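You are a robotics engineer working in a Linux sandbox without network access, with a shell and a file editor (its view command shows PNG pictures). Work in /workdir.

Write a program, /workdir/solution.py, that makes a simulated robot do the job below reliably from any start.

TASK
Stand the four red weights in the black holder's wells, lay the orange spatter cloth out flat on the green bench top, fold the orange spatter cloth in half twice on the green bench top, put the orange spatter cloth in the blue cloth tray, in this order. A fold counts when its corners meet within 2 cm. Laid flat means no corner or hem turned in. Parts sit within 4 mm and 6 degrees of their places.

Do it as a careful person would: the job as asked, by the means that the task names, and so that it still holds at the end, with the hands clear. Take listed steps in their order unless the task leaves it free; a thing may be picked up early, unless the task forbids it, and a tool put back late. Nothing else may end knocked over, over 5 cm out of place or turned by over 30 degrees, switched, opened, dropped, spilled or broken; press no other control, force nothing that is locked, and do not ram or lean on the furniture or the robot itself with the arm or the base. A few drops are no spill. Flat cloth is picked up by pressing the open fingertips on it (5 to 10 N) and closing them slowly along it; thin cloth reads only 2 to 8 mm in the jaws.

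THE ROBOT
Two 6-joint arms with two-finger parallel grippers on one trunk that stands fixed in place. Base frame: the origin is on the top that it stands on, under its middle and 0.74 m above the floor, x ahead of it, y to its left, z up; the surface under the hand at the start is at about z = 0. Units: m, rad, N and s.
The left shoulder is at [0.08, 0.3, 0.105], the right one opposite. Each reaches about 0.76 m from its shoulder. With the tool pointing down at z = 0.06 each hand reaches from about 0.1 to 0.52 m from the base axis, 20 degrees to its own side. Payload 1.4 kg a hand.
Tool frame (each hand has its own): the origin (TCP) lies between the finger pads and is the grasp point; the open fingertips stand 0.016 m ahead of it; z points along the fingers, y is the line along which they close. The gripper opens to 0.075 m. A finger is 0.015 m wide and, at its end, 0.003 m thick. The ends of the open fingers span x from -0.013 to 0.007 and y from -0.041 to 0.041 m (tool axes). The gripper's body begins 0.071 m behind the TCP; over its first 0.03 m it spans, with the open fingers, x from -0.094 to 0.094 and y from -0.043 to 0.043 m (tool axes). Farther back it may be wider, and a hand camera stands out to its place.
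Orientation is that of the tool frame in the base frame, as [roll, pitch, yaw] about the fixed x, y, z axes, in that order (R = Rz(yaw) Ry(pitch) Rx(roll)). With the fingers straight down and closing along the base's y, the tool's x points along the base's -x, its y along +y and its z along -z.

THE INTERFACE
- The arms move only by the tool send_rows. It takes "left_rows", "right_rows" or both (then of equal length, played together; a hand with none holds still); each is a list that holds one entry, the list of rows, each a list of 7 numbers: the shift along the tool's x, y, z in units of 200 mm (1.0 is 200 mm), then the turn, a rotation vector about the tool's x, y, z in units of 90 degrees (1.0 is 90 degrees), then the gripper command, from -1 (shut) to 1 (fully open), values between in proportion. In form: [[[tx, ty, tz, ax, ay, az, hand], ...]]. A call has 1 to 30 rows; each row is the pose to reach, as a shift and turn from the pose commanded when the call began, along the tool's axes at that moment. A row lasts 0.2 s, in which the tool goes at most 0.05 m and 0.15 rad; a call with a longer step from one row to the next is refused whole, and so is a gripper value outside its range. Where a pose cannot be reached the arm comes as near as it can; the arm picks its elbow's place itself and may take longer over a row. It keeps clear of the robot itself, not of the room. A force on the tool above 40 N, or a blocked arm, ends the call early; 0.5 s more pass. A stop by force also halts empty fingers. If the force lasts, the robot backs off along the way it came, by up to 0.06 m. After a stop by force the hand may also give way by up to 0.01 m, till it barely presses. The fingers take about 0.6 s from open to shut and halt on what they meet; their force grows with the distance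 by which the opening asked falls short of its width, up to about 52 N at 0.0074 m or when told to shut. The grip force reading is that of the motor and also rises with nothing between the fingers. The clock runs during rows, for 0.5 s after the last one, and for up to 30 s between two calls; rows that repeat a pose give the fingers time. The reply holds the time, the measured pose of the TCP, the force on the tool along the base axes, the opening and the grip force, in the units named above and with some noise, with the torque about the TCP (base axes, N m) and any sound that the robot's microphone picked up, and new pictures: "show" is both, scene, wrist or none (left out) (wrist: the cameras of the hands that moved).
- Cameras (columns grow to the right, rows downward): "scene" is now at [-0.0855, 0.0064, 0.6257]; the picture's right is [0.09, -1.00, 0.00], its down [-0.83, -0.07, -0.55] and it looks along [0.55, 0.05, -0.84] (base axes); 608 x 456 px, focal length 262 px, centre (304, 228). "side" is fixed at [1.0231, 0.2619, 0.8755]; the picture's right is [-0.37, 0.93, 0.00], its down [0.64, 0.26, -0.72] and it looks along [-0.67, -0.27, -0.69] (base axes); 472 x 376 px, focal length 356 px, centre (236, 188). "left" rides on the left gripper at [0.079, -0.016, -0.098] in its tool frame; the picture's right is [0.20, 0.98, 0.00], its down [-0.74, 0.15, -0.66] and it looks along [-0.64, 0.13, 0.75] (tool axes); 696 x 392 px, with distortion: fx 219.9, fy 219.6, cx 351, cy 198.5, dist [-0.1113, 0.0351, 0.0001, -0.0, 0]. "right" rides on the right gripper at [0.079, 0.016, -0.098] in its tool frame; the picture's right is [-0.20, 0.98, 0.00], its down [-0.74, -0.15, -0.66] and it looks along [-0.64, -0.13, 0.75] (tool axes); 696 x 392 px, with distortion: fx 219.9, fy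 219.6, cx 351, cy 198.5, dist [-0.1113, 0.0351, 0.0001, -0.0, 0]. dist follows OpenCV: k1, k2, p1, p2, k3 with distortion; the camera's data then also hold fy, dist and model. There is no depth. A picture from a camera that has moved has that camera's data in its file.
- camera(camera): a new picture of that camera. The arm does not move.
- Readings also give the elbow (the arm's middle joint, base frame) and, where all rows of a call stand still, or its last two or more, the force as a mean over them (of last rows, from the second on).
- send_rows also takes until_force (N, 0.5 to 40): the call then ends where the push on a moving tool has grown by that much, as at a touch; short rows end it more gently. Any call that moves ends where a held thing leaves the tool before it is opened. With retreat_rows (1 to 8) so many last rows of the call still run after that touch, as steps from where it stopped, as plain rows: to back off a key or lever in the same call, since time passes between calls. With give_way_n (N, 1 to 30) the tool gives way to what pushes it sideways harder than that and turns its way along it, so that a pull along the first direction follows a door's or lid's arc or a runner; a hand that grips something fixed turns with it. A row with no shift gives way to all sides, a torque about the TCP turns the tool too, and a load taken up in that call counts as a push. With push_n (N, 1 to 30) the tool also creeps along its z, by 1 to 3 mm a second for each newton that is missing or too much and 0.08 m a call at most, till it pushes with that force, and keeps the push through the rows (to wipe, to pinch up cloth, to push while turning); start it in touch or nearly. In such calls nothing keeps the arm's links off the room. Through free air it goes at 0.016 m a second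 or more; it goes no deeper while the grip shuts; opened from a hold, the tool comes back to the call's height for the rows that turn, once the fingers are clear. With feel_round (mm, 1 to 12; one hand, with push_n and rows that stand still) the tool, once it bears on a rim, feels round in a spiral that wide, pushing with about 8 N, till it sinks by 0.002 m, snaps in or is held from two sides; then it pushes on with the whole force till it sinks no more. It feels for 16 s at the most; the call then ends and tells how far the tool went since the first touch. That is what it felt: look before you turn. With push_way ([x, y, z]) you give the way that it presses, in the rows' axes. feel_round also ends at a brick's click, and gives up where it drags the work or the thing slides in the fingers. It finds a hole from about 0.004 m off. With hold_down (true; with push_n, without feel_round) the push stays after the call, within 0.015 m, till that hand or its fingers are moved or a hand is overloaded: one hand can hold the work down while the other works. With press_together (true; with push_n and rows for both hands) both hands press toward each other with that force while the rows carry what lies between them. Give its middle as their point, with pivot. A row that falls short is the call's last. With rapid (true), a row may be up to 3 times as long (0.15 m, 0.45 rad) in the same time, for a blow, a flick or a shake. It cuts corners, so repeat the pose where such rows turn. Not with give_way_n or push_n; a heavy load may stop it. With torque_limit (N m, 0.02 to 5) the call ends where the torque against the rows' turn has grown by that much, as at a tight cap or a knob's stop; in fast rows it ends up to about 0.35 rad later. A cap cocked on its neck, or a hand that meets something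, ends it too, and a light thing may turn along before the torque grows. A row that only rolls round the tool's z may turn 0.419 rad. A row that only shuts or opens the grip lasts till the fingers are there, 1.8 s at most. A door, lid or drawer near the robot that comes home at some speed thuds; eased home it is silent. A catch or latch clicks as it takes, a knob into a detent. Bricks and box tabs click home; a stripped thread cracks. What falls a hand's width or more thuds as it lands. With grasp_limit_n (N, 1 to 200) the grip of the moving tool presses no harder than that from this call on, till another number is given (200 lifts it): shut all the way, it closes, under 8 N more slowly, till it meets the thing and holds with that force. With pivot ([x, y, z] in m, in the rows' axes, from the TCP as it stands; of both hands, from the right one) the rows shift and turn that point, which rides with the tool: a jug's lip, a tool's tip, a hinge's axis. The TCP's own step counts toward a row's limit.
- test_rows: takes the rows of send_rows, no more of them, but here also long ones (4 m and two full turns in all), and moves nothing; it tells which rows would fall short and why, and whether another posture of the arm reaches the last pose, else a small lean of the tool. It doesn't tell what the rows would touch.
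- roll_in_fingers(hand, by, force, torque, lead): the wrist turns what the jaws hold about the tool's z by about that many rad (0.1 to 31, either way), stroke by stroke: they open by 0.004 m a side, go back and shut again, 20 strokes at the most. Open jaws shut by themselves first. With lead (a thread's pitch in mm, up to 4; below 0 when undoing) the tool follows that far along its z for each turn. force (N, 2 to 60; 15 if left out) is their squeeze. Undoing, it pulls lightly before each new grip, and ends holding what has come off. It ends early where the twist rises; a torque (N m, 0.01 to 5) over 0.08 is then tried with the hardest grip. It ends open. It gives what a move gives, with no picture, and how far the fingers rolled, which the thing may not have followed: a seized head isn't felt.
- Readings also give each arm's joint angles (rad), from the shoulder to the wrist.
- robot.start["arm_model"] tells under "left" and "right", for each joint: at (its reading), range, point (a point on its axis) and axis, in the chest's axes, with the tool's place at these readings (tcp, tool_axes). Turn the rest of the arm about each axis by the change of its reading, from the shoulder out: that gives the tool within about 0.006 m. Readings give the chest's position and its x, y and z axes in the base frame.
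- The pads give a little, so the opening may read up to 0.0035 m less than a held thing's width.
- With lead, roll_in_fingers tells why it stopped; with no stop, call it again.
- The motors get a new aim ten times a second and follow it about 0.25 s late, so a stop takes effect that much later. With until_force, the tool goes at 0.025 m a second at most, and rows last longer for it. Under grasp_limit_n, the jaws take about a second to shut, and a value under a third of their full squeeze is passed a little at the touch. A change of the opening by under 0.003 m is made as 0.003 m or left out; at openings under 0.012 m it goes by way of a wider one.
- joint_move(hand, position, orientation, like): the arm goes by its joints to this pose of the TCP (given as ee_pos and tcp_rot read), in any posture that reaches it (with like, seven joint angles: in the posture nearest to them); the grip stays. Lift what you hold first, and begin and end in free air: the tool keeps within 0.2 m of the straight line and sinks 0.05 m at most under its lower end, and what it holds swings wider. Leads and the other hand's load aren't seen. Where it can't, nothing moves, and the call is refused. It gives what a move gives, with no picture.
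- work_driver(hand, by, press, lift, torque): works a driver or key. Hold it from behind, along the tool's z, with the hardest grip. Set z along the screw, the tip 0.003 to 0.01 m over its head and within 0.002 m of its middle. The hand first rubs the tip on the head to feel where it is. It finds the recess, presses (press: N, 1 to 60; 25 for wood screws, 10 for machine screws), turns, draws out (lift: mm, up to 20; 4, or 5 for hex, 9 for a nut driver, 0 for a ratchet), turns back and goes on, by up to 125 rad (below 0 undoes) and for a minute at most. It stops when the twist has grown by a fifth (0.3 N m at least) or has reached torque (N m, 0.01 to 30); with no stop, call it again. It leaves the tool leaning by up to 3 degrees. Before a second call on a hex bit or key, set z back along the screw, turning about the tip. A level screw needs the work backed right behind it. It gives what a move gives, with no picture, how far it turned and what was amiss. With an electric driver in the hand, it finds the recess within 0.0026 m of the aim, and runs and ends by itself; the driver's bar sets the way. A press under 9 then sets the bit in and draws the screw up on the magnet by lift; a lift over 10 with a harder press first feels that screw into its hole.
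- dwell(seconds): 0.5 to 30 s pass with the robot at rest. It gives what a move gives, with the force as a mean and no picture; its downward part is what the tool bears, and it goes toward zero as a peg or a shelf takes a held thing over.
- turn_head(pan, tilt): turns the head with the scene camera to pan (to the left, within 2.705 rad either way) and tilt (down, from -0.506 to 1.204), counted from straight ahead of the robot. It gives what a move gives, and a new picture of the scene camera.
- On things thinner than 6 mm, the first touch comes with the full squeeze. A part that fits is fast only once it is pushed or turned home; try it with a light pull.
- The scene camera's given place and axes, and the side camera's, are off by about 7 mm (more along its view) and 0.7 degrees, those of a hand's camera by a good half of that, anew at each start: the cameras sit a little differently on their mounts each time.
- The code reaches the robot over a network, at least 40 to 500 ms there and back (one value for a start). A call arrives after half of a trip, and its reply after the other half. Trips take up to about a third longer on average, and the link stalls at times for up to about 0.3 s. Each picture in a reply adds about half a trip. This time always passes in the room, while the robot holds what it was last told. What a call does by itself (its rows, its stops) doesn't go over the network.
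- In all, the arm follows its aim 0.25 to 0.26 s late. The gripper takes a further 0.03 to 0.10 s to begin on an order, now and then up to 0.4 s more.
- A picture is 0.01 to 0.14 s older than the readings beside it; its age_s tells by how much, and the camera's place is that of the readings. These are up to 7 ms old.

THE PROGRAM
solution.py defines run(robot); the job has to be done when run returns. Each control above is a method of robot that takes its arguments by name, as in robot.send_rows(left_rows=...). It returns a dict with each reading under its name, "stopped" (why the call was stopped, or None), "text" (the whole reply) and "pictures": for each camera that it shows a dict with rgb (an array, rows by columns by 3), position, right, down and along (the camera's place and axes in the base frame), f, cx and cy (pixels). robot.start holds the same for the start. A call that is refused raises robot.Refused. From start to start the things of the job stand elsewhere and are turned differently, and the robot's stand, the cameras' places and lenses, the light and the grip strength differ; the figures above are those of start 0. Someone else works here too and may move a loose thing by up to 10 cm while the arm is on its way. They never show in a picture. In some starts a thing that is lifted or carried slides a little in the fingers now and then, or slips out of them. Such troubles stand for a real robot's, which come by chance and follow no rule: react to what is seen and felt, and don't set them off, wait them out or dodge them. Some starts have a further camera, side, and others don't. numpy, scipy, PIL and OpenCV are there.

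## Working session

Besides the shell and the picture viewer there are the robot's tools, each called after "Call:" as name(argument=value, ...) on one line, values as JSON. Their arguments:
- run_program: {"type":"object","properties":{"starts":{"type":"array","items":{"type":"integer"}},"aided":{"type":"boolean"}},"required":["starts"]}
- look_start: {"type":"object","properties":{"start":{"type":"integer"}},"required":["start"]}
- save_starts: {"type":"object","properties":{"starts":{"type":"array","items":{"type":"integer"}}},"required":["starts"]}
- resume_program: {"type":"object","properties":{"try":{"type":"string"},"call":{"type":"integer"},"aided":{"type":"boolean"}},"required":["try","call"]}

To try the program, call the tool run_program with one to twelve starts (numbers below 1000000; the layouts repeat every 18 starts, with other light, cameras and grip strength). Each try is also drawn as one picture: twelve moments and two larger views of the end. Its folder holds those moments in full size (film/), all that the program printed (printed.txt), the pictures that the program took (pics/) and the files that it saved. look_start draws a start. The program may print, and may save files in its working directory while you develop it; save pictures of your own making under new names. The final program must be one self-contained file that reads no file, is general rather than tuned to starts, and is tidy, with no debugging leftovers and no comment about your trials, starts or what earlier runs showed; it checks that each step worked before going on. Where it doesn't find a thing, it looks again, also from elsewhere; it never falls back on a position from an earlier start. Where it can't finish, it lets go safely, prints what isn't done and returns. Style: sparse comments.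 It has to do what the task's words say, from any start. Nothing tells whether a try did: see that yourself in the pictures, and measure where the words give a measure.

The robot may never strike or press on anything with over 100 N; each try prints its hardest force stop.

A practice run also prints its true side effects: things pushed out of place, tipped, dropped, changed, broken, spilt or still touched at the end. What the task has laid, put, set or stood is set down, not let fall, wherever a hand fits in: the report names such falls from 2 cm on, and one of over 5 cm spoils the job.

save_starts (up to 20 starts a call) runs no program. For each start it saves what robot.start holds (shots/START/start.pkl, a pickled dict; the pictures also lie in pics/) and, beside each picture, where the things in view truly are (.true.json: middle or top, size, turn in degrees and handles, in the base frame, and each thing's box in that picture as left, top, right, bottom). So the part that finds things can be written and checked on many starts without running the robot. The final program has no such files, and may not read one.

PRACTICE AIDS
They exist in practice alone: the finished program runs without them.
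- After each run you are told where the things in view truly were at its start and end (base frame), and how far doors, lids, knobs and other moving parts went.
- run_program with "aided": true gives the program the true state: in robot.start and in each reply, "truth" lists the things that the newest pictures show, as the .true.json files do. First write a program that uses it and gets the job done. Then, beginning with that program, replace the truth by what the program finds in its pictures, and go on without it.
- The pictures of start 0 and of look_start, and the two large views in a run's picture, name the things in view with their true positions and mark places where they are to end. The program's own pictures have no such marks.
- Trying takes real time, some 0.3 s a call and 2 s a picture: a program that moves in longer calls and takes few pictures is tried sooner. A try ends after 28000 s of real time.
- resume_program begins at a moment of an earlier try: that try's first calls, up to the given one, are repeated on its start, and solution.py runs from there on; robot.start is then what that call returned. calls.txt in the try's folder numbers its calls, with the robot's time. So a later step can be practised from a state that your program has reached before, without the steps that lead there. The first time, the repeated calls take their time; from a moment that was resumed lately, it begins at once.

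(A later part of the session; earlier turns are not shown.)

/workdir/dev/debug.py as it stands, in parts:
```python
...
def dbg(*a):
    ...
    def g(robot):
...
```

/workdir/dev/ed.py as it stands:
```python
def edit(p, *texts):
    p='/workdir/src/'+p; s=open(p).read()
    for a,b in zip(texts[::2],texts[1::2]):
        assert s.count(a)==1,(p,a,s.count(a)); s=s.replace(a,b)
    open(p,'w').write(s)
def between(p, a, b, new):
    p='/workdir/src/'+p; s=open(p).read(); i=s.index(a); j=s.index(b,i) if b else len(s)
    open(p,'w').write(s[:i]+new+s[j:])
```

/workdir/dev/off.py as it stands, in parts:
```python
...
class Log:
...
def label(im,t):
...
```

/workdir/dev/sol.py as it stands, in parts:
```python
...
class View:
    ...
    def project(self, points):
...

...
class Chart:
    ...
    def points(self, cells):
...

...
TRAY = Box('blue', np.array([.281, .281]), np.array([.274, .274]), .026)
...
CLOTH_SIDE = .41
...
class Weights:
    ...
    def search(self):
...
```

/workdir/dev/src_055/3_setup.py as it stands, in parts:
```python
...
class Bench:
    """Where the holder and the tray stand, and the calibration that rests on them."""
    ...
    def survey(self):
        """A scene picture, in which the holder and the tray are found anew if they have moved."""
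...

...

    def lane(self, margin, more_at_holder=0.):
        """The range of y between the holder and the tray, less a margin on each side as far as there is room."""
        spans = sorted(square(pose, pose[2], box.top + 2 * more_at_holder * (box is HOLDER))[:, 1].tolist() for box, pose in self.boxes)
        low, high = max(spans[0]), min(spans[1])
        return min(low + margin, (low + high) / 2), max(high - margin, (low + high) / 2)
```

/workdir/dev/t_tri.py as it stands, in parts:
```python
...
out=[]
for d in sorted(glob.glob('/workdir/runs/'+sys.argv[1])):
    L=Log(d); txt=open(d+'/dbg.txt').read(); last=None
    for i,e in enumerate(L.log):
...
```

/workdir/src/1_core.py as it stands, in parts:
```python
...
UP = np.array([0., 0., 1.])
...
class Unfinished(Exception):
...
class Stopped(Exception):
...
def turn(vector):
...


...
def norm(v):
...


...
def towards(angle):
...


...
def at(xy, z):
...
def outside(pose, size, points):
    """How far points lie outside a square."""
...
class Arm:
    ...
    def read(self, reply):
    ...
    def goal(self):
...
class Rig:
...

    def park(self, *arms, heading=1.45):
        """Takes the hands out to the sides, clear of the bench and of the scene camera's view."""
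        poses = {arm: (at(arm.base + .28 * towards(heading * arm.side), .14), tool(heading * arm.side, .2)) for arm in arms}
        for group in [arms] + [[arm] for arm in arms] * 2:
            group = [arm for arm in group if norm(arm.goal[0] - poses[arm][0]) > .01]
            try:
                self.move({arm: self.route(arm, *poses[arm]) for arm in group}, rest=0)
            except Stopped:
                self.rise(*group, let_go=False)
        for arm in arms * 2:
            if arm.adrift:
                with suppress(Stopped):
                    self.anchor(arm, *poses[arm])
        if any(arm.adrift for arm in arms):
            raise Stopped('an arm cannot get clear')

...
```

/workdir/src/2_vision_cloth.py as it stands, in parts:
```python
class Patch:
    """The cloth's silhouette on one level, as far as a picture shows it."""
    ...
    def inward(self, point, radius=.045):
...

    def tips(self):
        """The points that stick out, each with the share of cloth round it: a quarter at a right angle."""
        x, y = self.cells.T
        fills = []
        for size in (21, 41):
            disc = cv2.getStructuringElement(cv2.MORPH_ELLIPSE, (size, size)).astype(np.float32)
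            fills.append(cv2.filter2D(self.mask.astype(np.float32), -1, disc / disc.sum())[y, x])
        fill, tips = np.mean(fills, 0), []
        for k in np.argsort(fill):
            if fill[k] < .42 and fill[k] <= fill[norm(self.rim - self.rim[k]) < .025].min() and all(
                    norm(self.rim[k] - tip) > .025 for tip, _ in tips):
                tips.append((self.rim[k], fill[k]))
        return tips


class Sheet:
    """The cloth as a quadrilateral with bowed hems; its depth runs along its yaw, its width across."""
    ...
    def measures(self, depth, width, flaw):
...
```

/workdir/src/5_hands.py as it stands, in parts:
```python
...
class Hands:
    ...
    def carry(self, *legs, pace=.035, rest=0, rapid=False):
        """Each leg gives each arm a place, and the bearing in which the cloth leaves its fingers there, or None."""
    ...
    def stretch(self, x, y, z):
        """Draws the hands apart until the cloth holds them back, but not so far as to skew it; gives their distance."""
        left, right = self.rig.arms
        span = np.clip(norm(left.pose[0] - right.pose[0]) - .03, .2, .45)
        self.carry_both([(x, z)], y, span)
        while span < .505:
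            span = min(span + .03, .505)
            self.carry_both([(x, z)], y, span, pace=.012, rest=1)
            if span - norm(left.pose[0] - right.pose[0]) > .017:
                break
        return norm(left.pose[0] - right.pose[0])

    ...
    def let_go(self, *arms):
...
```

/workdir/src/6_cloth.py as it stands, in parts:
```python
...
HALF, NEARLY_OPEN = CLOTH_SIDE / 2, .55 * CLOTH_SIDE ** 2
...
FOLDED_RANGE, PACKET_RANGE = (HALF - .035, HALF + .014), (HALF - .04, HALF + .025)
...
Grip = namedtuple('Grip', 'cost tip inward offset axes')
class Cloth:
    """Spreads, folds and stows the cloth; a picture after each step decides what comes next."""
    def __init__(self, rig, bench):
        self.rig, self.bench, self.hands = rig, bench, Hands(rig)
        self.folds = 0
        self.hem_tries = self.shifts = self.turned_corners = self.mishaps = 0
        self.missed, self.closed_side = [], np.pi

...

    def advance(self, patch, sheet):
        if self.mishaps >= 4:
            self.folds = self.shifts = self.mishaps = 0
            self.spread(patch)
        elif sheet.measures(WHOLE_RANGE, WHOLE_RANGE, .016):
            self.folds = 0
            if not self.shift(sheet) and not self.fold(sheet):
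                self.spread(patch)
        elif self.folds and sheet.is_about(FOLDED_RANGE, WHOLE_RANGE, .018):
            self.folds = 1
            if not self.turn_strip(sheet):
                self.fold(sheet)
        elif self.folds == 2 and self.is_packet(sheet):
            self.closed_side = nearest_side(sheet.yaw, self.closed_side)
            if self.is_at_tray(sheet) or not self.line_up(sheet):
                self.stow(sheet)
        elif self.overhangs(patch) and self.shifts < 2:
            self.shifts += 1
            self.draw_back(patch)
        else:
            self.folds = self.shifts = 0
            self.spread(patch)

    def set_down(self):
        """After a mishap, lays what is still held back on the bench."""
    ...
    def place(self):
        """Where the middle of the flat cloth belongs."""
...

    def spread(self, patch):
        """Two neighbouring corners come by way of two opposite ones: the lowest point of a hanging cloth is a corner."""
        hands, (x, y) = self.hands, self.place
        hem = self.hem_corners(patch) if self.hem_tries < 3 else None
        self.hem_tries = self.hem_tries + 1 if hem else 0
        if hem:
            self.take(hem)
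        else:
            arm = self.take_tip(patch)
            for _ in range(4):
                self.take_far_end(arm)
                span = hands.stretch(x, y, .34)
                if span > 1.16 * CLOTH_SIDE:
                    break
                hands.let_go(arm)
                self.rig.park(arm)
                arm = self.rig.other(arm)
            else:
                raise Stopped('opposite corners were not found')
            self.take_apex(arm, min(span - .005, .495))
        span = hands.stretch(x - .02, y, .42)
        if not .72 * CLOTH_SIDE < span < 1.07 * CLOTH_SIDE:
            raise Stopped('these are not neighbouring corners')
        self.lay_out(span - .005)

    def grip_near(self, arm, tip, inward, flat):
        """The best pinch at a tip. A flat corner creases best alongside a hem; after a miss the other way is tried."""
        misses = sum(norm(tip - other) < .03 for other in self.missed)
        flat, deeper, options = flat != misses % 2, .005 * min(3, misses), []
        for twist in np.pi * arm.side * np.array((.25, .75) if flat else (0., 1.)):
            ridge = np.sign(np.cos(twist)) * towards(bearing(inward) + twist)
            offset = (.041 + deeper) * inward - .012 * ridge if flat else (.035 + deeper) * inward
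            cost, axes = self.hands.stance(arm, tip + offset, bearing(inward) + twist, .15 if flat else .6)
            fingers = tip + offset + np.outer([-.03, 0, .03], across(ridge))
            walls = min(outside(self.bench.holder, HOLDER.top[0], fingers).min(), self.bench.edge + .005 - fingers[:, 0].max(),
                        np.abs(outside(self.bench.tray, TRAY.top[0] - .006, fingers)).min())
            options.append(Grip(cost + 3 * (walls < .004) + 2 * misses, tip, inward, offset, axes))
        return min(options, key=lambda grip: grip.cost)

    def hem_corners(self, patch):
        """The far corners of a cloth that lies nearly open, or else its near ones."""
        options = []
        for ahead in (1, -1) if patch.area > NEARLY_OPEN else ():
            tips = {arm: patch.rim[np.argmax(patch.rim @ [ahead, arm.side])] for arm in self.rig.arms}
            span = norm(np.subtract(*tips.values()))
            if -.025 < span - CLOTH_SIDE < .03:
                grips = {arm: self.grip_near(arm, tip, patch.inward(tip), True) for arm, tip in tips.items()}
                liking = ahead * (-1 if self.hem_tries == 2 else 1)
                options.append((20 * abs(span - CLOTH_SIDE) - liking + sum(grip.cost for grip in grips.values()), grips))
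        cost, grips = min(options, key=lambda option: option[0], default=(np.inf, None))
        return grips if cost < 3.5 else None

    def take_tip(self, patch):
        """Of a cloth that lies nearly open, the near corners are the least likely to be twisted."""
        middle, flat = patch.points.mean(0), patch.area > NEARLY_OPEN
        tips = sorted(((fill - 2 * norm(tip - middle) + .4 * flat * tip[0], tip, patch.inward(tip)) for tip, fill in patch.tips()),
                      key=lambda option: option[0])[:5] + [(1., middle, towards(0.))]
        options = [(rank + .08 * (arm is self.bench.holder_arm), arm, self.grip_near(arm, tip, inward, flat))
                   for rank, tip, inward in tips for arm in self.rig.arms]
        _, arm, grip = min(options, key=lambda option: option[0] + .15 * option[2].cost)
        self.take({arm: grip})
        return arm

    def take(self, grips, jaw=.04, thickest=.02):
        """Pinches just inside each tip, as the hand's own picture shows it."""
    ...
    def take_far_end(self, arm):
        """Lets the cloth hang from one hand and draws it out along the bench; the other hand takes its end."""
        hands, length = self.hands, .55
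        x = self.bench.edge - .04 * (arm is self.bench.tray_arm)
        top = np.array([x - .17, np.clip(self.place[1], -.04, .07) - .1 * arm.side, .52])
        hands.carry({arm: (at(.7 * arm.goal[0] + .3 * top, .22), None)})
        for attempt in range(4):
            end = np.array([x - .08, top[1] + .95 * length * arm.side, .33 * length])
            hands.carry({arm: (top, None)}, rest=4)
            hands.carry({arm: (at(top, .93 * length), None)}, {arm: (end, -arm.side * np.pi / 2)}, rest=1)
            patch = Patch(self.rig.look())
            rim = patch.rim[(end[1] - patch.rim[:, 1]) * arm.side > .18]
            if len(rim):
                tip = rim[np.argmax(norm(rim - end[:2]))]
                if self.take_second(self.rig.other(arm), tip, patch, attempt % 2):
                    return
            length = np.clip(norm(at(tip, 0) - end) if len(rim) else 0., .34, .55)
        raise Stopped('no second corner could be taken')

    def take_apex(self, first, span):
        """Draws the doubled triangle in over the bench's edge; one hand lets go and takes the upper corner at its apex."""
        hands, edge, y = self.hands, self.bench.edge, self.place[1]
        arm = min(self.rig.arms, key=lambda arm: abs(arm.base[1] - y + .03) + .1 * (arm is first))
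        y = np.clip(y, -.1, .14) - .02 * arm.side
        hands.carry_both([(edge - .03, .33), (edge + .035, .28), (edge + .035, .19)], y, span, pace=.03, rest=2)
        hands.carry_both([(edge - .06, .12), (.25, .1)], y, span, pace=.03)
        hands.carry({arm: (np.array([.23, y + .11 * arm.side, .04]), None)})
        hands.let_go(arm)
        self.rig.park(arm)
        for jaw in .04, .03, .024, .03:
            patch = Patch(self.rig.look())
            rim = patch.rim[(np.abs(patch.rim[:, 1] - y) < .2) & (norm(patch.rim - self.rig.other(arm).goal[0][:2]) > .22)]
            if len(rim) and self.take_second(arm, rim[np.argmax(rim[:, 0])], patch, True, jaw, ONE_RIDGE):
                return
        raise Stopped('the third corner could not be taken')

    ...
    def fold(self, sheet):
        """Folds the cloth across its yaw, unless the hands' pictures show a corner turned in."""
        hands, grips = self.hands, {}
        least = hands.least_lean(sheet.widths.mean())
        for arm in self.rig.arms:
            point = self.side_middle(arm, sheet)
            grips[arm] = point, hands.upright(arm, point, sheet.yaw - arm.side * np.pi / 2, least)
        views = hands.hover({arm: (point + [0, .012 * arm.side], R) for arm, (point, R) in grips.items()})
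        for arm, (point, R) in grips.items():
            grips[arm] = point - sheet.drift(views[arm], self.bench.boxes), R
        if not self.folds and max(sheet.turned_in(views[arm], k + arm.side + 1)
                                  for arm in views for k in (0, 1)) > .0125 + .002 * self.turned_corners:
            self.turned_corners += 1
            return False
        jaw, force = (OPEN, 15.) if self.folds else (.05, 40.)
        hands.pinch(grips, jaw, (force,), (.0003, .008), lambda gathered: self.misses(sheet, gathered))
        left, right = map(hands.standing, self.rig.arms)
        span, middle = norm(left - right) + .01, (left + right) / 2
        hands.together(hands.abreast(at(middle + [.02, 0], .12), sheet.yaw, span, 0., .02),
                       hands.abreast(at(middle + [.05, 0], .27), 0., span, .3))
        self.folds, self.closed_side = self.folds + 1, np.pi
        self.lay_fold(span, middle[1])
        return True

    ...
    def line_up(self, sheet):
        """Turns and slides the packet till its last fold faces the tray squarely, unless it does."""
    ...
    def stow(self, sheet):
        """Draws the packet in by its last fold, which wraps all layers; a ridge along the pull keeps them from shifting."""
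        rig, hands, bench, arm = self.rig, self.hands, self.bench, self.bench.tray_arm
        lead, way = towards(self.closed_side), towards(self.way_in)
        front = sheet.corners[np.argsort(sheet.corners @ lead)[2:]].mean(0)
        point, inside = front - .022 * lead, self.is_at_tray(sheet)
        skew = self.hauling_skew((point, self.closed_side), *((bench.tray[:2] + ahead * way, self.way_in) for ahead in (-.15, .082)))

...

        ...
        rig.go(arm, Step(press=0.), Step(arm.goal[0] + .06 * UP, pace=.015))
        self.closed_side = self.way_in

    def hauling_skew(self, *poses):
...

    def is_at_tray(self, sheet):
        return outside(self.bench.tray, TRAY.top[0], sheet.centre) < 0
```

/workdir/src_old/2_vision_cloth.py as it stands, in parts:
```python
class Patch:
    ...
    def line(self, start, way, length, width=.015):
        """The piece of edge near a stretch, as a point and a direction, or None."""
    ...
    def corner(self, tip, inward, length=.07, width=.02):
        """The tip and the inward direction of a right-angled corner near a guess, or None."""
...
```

View /workdir/view/b.png

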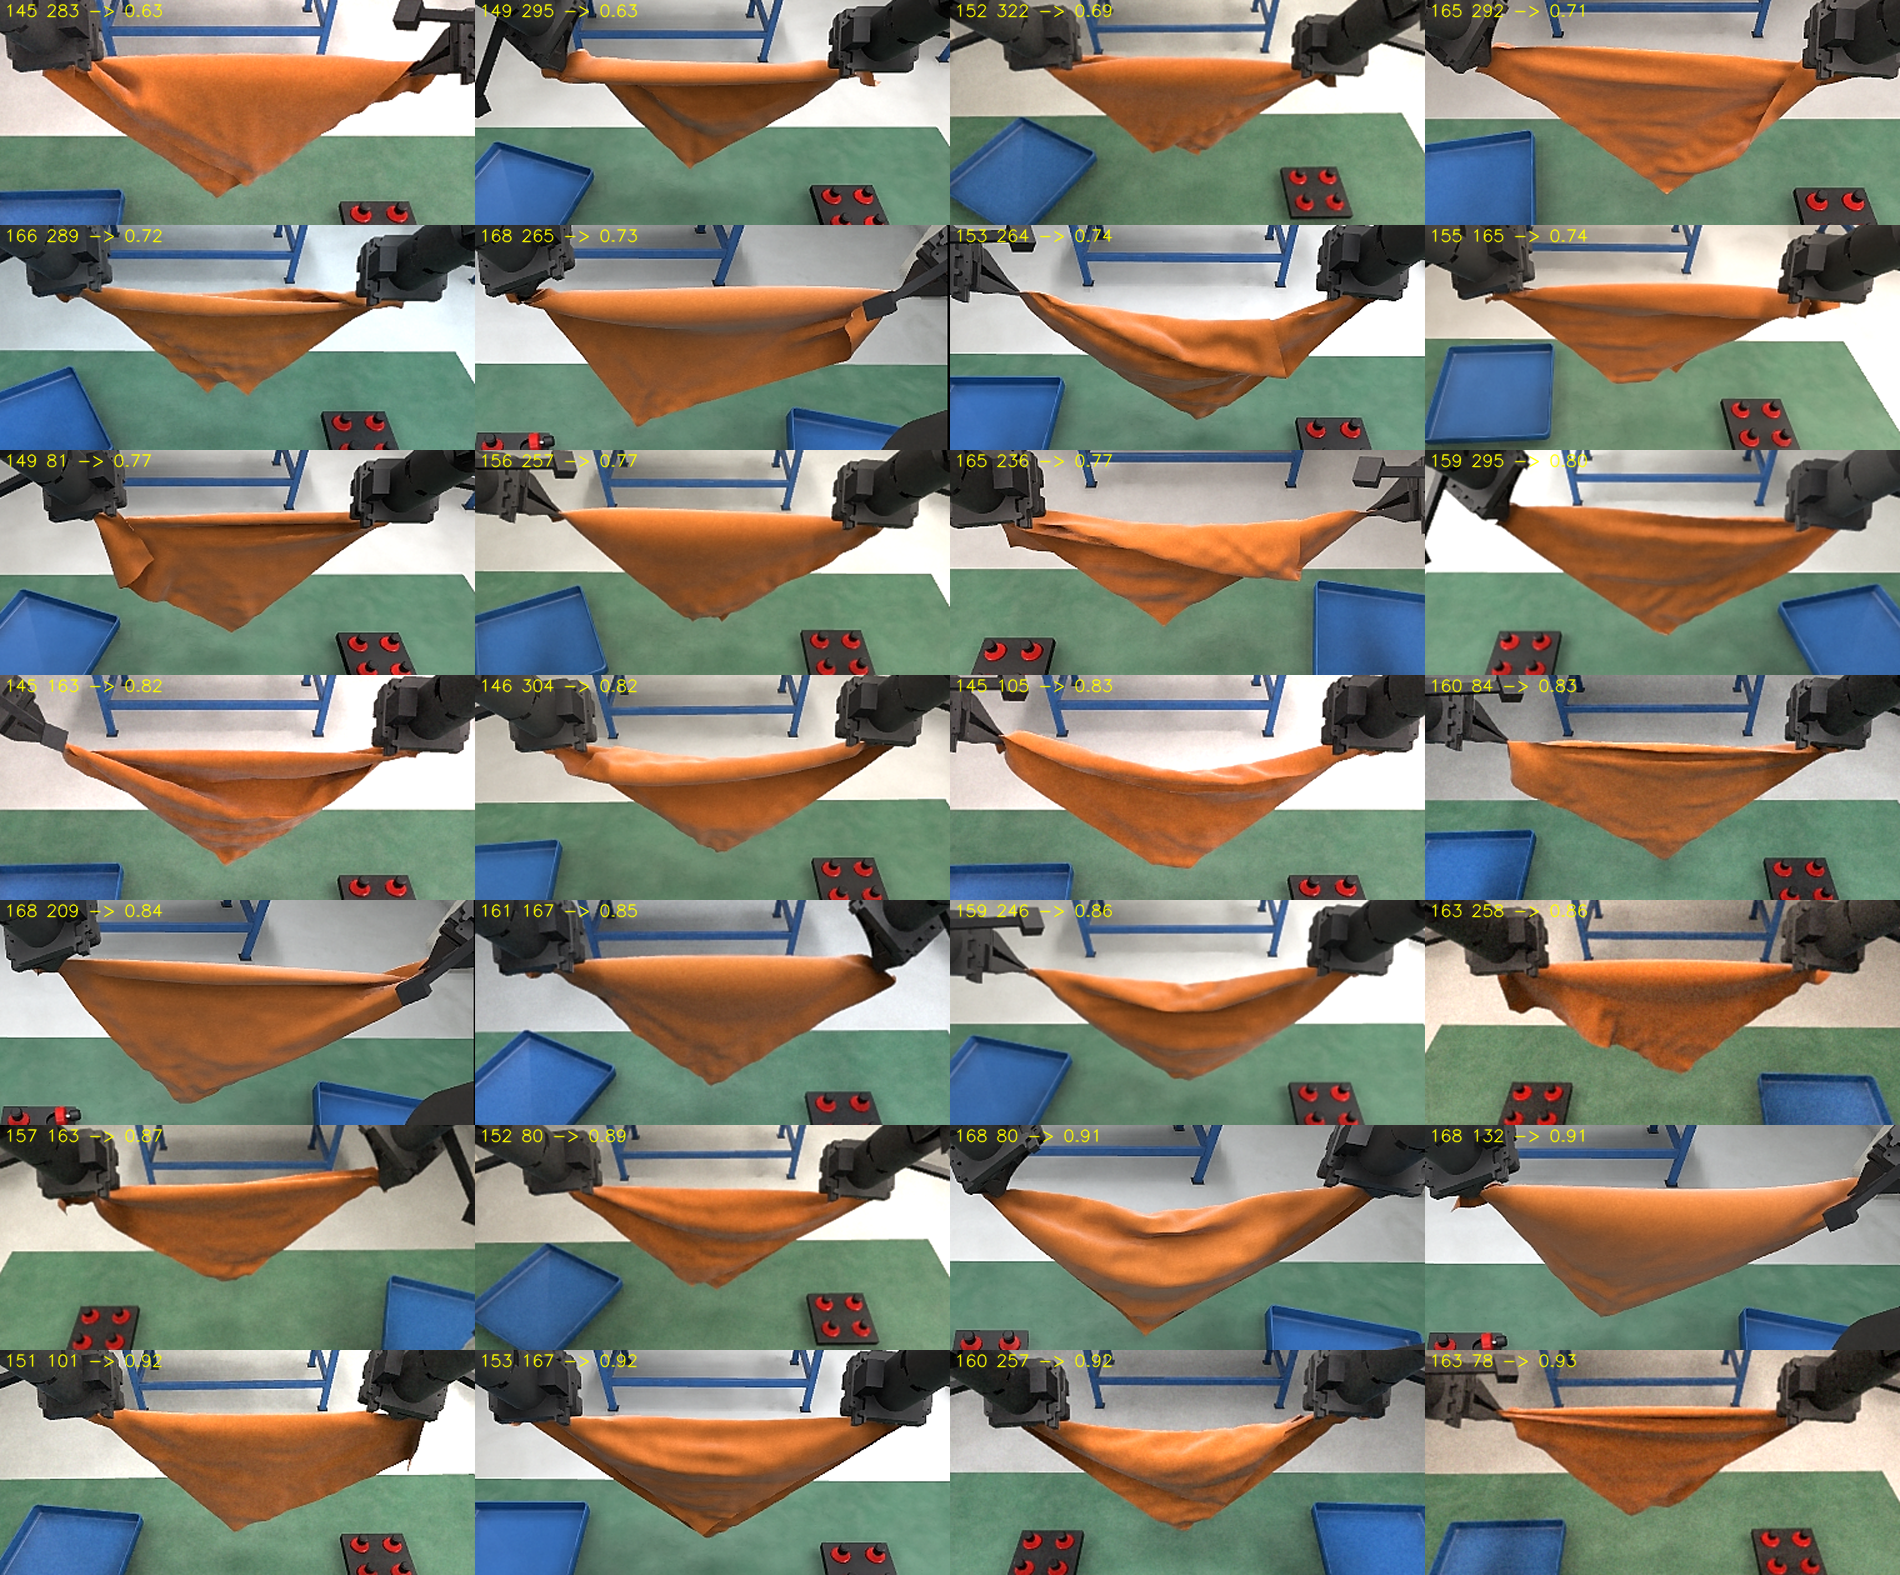

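View /workdir/view/a.png

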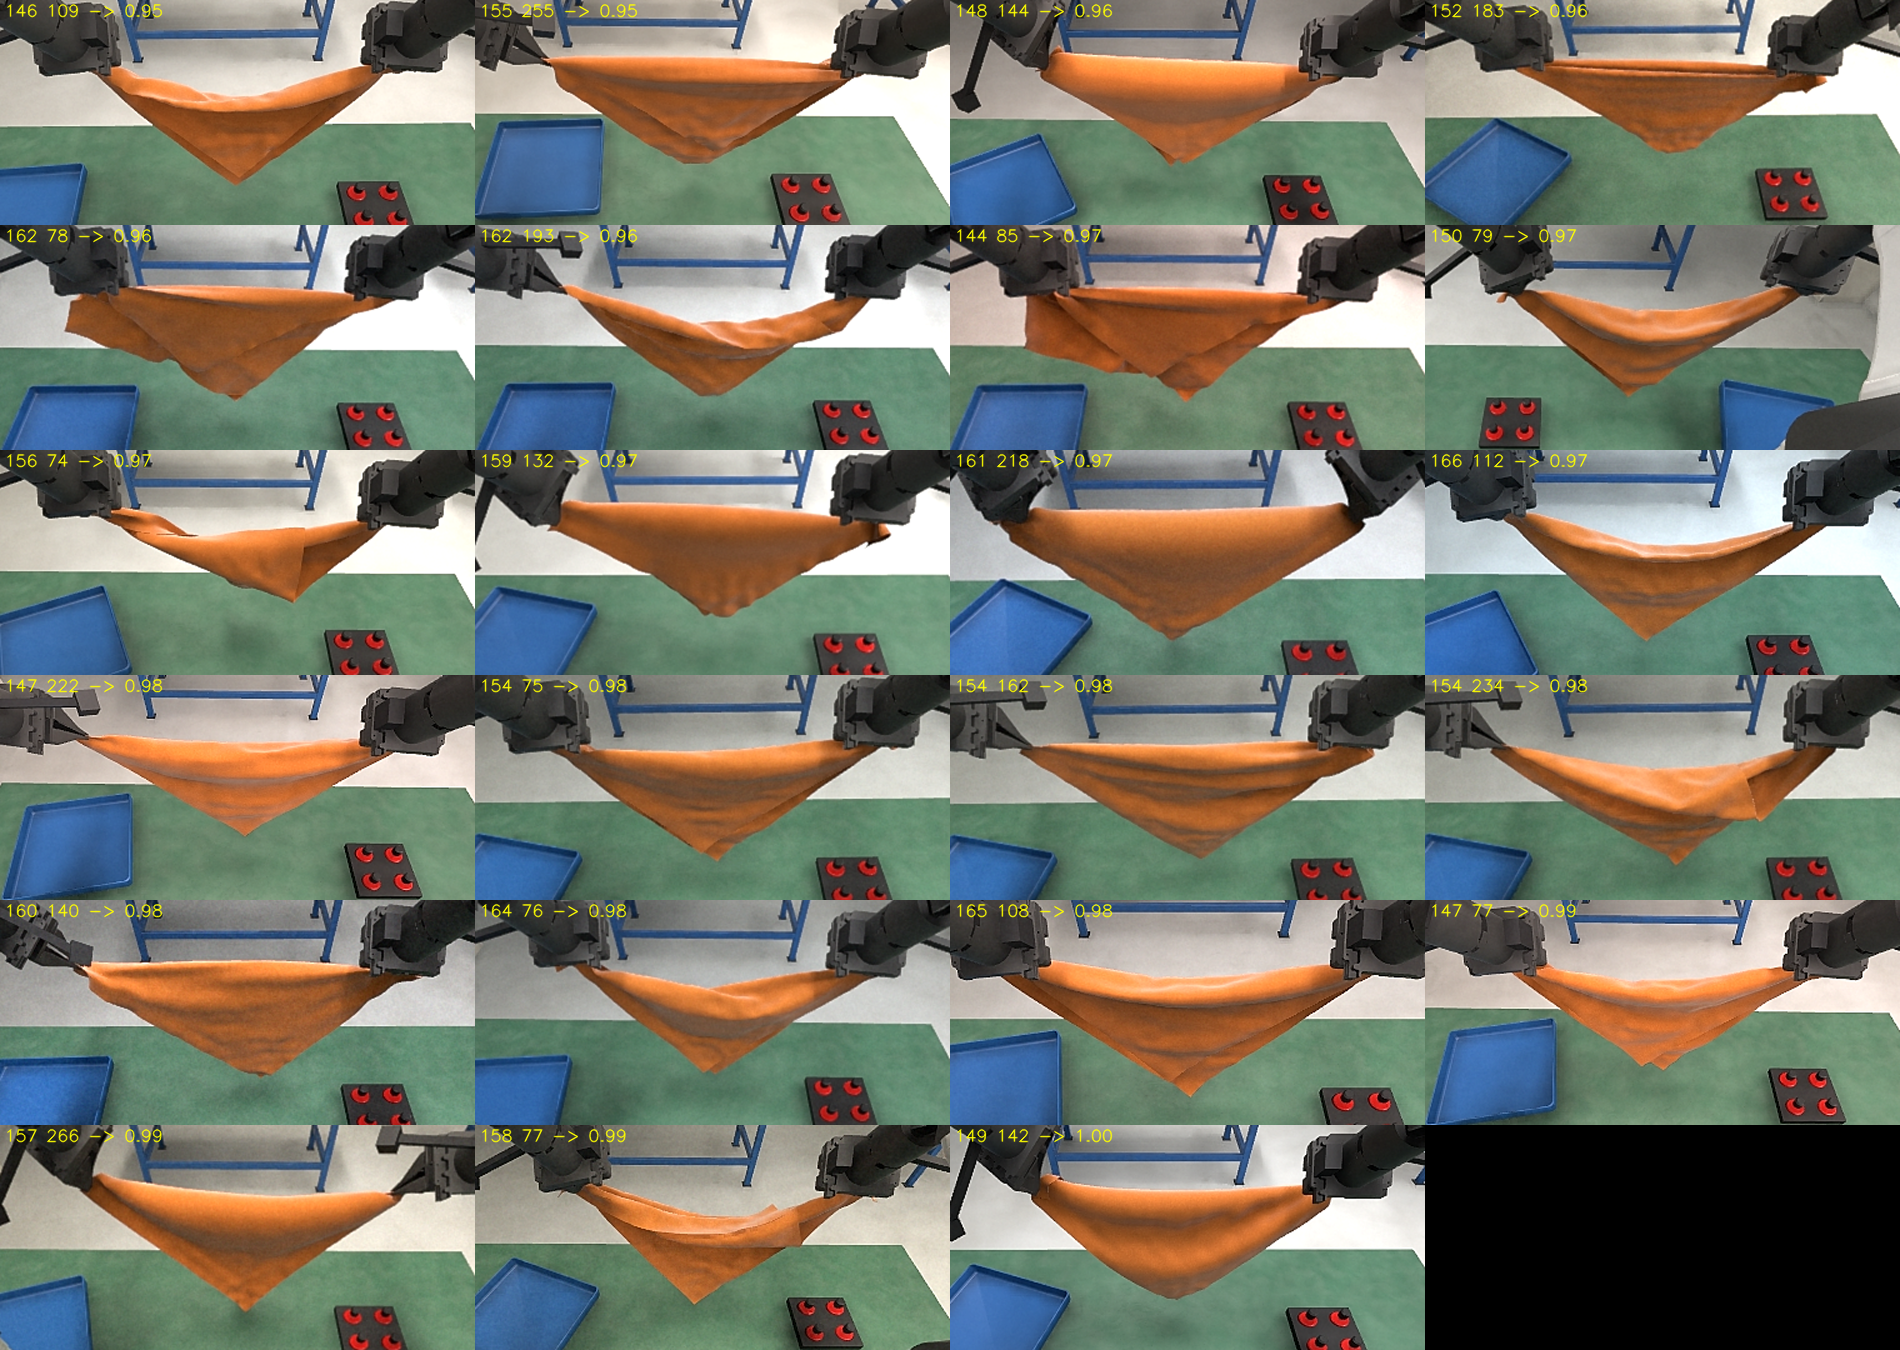

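```bash
cd /workdir/dev; cat > /tmp/p.py <<'E'
from ed import *
edit('2_vision_cloth.py', '''    def tips(self):''', '''    def corner(self, way):
        """The point that lies furthest along a diagonal, and how far the hems there stray from a right angle."""
        tip = self.rim[np.argmax(self.rim @ way)]
        near = self.rim[norm(self.rim - tip) < .25]
        turned = (near @ turn(UP * yaw)[:2, :2] * way for yaw in np.arange(-.4, .4, .01))
        return tip, min((points.max(0) - points).min(1).max() for points in turned)

    def tips(self):''')
edit('1_core.py', '''    def park(self, *arms, heading=1.45):''', '''    def park(self, *arms, heading=1.45, reach=.28):''',
     'arm.base + .28 * towards(heading * arm.side)', 'arm.base + reach * towards(heading * arm.side)')
edit('3_setup.py', '''    def lane(self, margin''', '''    def off_holder(self, y, margin):
        side = self.holder_arm.side
        return side * min(side * y, side * self.holder[1] - margin)

    def in_tray(self, point):
        return outside(self.tray, TRAY.top[0], point[:2]) < 0

    def lane(self, margin''')
edit('5_hands.py', "- .03, .2, .45)", "- .03, .2, .475)")
between('6_cloth.py', '        self.hem_tries = self.shifts', '    def advance(', '''        self.shortcuts = self.shifts = self.turned_corners = self.mishaps = 0
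        self.missed, self.closed_side = [], np.pi

    def put_away(self):
        for _ in range(60):
            view, patch = self.find()
            sheet = Sheet(view, patch)
            if self.folds == 2 and self.is_stowed(sheet):
                return
            try:
                self.advance(patch, sheet)
                self.mishaps = 0
            except Stopped:
                self.mishaps += 1
                self.set_down()
        raise Unfinished('the cloth does not lie folded twice in the tray')

    def find(self):
        """The whole tray is in view only while its arm stretches out behind."""
        for heading in 1.45, 1., 1.9:
            self.rig.park(*self.rig.arms, heading=heading)
            if self.folds == 2:
                self.rig.park(self.bench.tray_arm, heading=heading + .7, reach=.37)
            view = self.bench.survey()
            for arm in self.rig.arms:
                arm.obstacles = self.bench.obstacles
            patch = Patch(view)
            if patch.area > .004 and (self.bench.tray_seen or self.folds < 2):
                return view, patch
        raise Unfinished('the cloth or the tray is not to be seen on the bench')

    def is_stowed(self, sheet):
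        """A packet that will go no further in may lean on the rim."""
        return self.is_packet(sheet) and outside(self.bench.tray, .06 if self.shifts < 3 else .09, sheet.centre) < 0

    def is_packet(self, sheet):
        if self.bench.in_tray(sheet.centre):
            return self.shifts < 5 and sheet.measures(PACKET_RANGE, PACKET_RANGE, .025)
        return sheet.measures(FOLDED_RANGE, FOLDED_RANGE, .022)

''')
edit('6_cloth.py', "if self.is_at_tray(sheet) or not self.line_up(sheet):", "if self.bench.in_tray(sheet.centre) or not self.line_up(sheet):",
 "front - .022 * lead, self.is_at_tray(sheet)", "front - .022 * lead, bench.in_tray(sheet.centre)",
 "        self.closed_side = self.way_in\n", "        self.closed_side, self.shifts = self.way_in, self.shifts + 1\n",
 '''

    def is_at_tray(self, sheet):
        return outside(self.bench.tray, TRAY.top[0], sheet.centre) < 0''', '',
 "options.append(Grip(cost + 3 * (walls < .004)", "options.append(Grip(cost + 10 * (walls < .004)",
 "self.folds, self.closed_side = self.folds + 1, np.pi", "self.folds, self.closed_side, self.shortcuts = self.folds + 1, np.pi, 0",
 '''        top = np.array([x - .17, np.clip(self.place[1], -.04, .07) - .1 * arm.side, .52])
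        hands.carry({arm: (at(.7 * arm.goal[0] + .3 * top, .22), None)})
''', '''        top = np.array([x - .17, bench.off_holder(np.clip(self.place[1], -.04, .07) - .1 * arm.side, .2), .52])
        hands.carry({arm: (at(bench.tray, .45) if bench.in_tray(arm.goal[0]) else at(.7 * arm.goal[0] + .3 * top, .22), None)})
''', '''        hands, length = self.hands, .55
        x = self.bench.edge - .04 * (arm is self.bench.tray_arm)
''', '''        hands, bench, length = self.hands, self.bench, .55
        x = bench.edge - .04 * (arm is bench.tray_arm)
''', '''    def take_apex(self, first, span):''', '''    def apex_arm(self, keeper):
        return min(self.rig.arms, key=lambda arm: abs(arm.base[1] - self.place[1] + .03) + .12 * (arm is keeper))

    def take_apex(self, keeper, span):''', '''        hands, edge, y = self.hands, self.bench.edge, self.place[1]
        arm = min(self.rig.arms, key=lambda arm: abs(arm.base[1] - y + .03) + .1 * (arm is first))
        y = np.clip(y, -.1, .14) - .02 * arm.side
''', '''        hands, edge, arm = self.hands, self.bench.edge, self.apex_arm(keeper)
        y = self.bench.off_holder(self.place[1] - .02 * arm.side, .29)
''')
between('6_cloth.py', '    def spread(self', '        span = hands.stretch(x - .02', '''    def spread(self, patch):
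        """Lays the cloth out by two neighbouring corners, which mostly come by way of two opposite ones."""
        hands, (x, y) = self.hands, self.place
        hem, diagonal = self.open_corners(patch)
        self.shortcuts = self.shortcuts + 1 if hem or diagonal else 0
        if hem:
            self.take(hem)
        else:
            self.take_apex(*self.take_opposite(patch, diagonal))
''')
between('6_cloth.py', '    def hem_corners(', '    def take_tip(', '''    def open_corners(self, patch):
        """Of a cloth that lies nearly open, grips at the ends of a whole hem and of a diagonal, its neater end first."""
        hems, diagonals, grips, flaws = [], [], {}, {}
        for ahead, arm in itertools.product((1, -1), self.rig.arms) if patch.area > NEARLY_OPEN else ():
            tip, flaws[ahead, arm] = patch.corner([ahead, arm.side])
            grips[ahead, arm] = self.grip_near(arm, tip, patch.inward(tip), True)
        for (ahead, arm), (other_ahead, other) in itertools.permutations(grips, 2):
            pair = {arm: grips[ahead, arm], other: grips[other_ahead, other]}
            span, cost = norm(pair[arm].tip - pair[other].tip), pair[arm].cost + pair[other].cost
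            if ahead == other_ahead and -.025 < span - CLOTH_SIDE < .03 and self.shortcuts < 2:
                hems.append((cost + 20 * abs(span - CLOTH_SIDE) - ahead, pair))
            elif ahead != other_ahead and other is self.apex_arm(arm) and span > 1.33 * CLOTH_SIDE and self.shortcuts < 4:
                diagonals.append((cost + 100 * flaws[ahead, arm] - 20 * (span - np.sqrt(2) * CLOTH_SIDE), pair))
        return [min(options + [(3.5, None)], key=lambda option: option[0])[1] for options in (hems, diagonals)]

    def take_opposite(self, patch, diagonal):
        """The lowest point of a cloth that hangs by a corner is the opposite one. Gives the hand to hold on, and the span."""
        hands, arm = self.hands, next(iter(diagonal)) if diagonal else self.take_tip(patch)
        for attempt in range(4):
            if diagonal and not attempt:
                self.take(diagonal)
            else:
                self.take_far_end(arm)
            span = hands.stretch(*self.place, .34)
            if span > (1.1 if diagonal and not attempt else 1.16) * CLOTH_SIDE:
                return arm, min(span - .005, .495)
            hands.let_go(arm)
            self.rig.park(arm)
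            arm = self.rig.other(arm)
        raise Stopped('opposite corners were not found')

''')
E
PYTHONPATH=. python3 /tmp/p.py; ./build.sh; cat > t_open.py <<'E'
from off import *
import re,time
ims=[]; lo,hi=float(sys.argv[2]),float(sys.argv[3])
for d in sorted(glob.glob('/workdir/runs/'+sys.argv[1])):
    L=Log(d); txt=open(d+'/dbg.txt').read(); rig=L.rig
    for i,e in enumerate(L.log):
        if 'extra' not in e or not re.search(r'\[%d \d+\] > spread'%e['n'],txt): continue
        v=L.view(i,'scene'); p=Patch(v); a=p.area/.41**2
        if not lo<a<hi: continue
        b=Bench(rig); x=e['extra']; b.holder,b.tray,b.edge=x['holder'],x['tray'],x['edge']; b.holder_arm,b.tray_arm=rig.right,rig.left
        for a in rig.arms: a.obstacles=b.obstacles
        c=Cloth(rig,b); t=time.time(); hem,diag=c.open_corners(p); t=time.time()-t; y=p.points[:,1].mean()
        S=230; g=np.stack(np.broadcast_arrays(np.linspace(.63,.09,S)[:,None],np.linspace(y+.27,y-.27,S)[None],.002),-1)
        im=cv2.remap(v.rgb,v.project(g).astype(np.float32),None,cv2.INTER_CUBIC); im=np.clip(im*(120/max(np.median(im[...,1]),60)),0,255).astype(np.uint8)
        px=lambda c:(int((y+.27-c[1])/.54*S),int((.63-c[0])/.54*S))
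        for w in itertools.product((1,-1),(1,-1)):
            tip,f=p.corner(list(w)); cv2.putText(im,'%d'%(1000*f),px(tip-np.array(w)*.06),0,.45,(255,255,255),1)
        if hem: cv2.line(im,*[px(g.tip) for g in hem.values()],(0,255,255),1)
        if diag: P=[px(g.tip) for g in diag.values()]; cv2.line(im,*P,(0,0,255),1); cv2.circle(im,P[0],5,(0,0,255),2)
        ims.append(label(im,'%s %d %.1fs'%(d[-3:],e['n'],t)))
print(len(ims)); sheet(ims[:40],8)
E
python3 t_open.py '05[05]*' .55 1.1
```

```text
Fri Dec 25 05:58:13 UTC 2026
32
```

View /workdir/view/a.png

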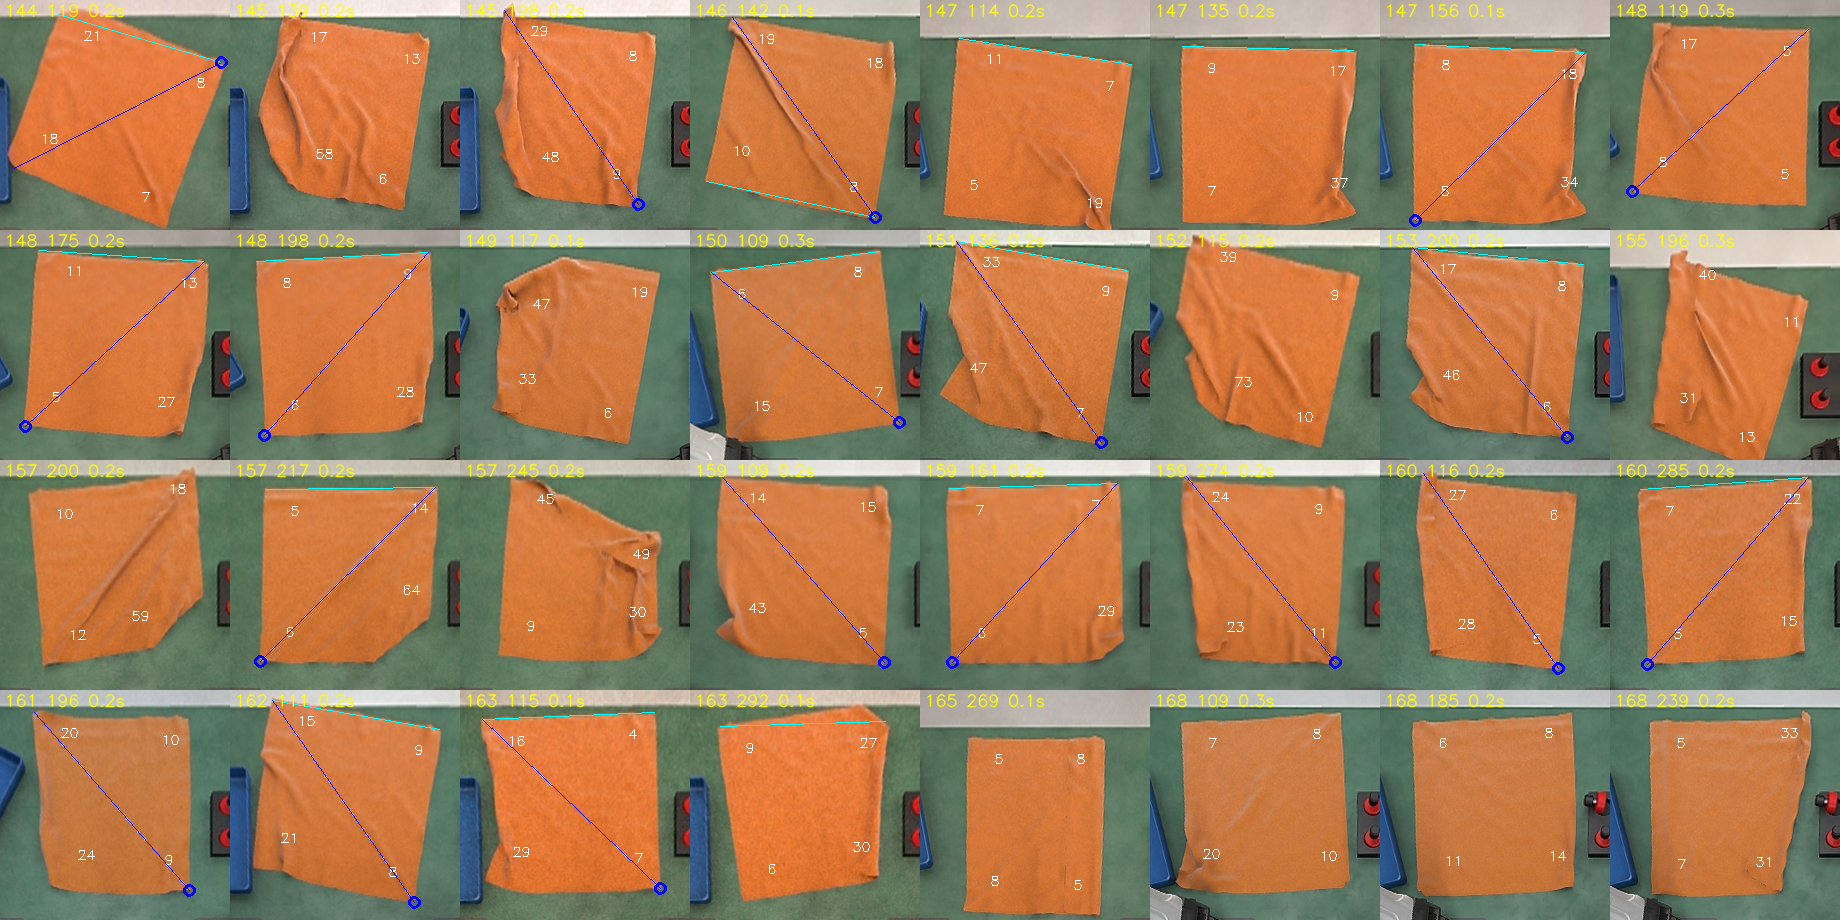

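```bash
cd /workdir/dev; cat > /tmp/p.py <<'E'
from ed import *
edit('6_cloth.py', '''            elif ahead != other_ahead and other is self.apex_arm(arm) and span > 1.33 * CLOTH_SIDE and self.shortcuts < 4:
                diagonals.append((cost + 100 * flaws[ahead, arm] - 20 * (span - np.sqrt(2) * CLOTH_SIDE), pair))
''', '''            elif other is self.apex_arm(arm) and span > 1.22 * CLOTH_SIDE and flaws[ahead, arm] < .014 and self.shortcuts < 4:
                diagonals.append((cost + 50 * flaws[ahead, arm] + 10 * (np.sqrt(2) * CLOTH_SIDE - span), pair))
''')
between('6_cloth.py', '    def take_opposite(', '    def take_tip(', '''    def take_opposite(self, patch, diagonal):
        """The lowest point of a cloth that hangs by a corner is the opposite one. Gives the hand to hold on, and the span."""
        hands = self.hands
        if diagonal:
            self.take(diagonal)
            return next(iter(diagonal)), hands.stretch(*self.place, .34)
        arm = self.take_tip(patch)
        for _ in range(4):
            self.take_far_end(arm)
            span = hands.stretch(*self.place, .34)
            if span > 1.16 * CLOTH_SIDE:
                return arm, span
            hands.let_go(arm)
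            self.rig.park(arm)
            arm = self.rig.other(arm)
        raise Stopped('opposite corners were not found')

''')
edit('6_cloth.py', '''        y = self.bench.off_holder(self.place[1] - .02 * arm.side, .29)
''', '''        y, span = self.bench.off_holder(self.place[1] - .02 * arm.side, .29), min(span - .005, .495)
''', "            if ahead == other_ahead and -.025 <", "            if arm is not other and ahead == other_ahead and -.025 <")
E
PYTHONPATH=. python3 /tmp/p.py; sed -i 's/            if arm is not other and ahead == other_ahead and -.025 </            if ahead == other_ahead and -.025 </' ../src/6_cloth.py; ./build.sh; sed -i 's/^        ims.append(label/        if not diag: print(d[-3:],e["n"],[(w,a.name[0],"%.1f"%c.grip_near(a,t,p.inward(t),True).cost,np.round(t,2).tolist()) for w in (1,-1) for a in rig.arms for t in [p.corner([w,a.side])[0]]])\n        ims.append(label/' t_open.py; python3 t_open.py '05[05]*' .55 1.1
```

```text
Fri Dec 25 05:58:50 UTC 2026
147 114 [(1, 'l', '0.2', [0.54, 0.17]), (1, 'r', '0.1', [0.48, -0.23]), (-1, 'l', 'inf', [0.13, 0.21]), (-1, 'r', 'inf', [0.08, -0.19])]
147 135 [(1, 'l', '0.1', [0.52, 0.19]), (1, 'r', '0.1', [0.51, -0.21]), (-1, 'l', 'inf', [0.11, 0.19]), (-1, 'r', 'inf', [0.13, -0.22])]
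149 117 [(1, 'l', '0.2', [0.51, 0.09]), (1, 'r', '0.1', [0.53, -0.26]), (-1, 'l', '0.0', [0.21, 0.13]), (-1, 'r', '0.1', [0.13, -0.19])]
152 115 [(1, 'l', '10.3', [0.62, 0.18]), (1, 'r', '0.1', [0.53, -0.2]), (-1, 'l', '0.0', [0.2, 0.14]), (-1, 'r', '0.1', [0.12, -0.12])]
155 196 [(1, 'l', '10.4', [0.57, 0.01]), (1, 'r', '0.0', [0.46, -0.31]), (-1, 'l', '0.0', [0.17, 0.06]), (-1, 'r', 'inf', [0.07, -0.2])]
157 200 [(1, 'l', '0.2', [0.55, 0.2]), (1, 'r', '10.3', [0.61, -0.18]), (-1, 'l', '0.1', [0.15, 0.17]), (-1, 'r', '0.1', [0.19, -0.1])]
157 245 [(1, 'l', '0.3', [0.59, 0.16]), (1, 'r', '0.0', [0.46, -0.19]), (-1, 'l', '0.0', [0.17, 0.18]), (-1, 'r', '0.0', [0.2, -0.18])]
168 185 [(1, 'l', '0.2', [0.55, 0.37]), (1, 'r', '0.4', [0.58, 0.0]), (-1, 'l', 'inf', [0.16, 0.36]), (-1, 'r', '0.1', [0.17, -0.0])]
168 239 [(1, 'l', '0.2', [0.55, 0.36]), (1, 'r', '0.4', [0.58, -0.01]), (-1, 'l', 'inf', [0.15, 0.35]), (-1, 'r', '0.1', [0.16, 0.05])]
32
```

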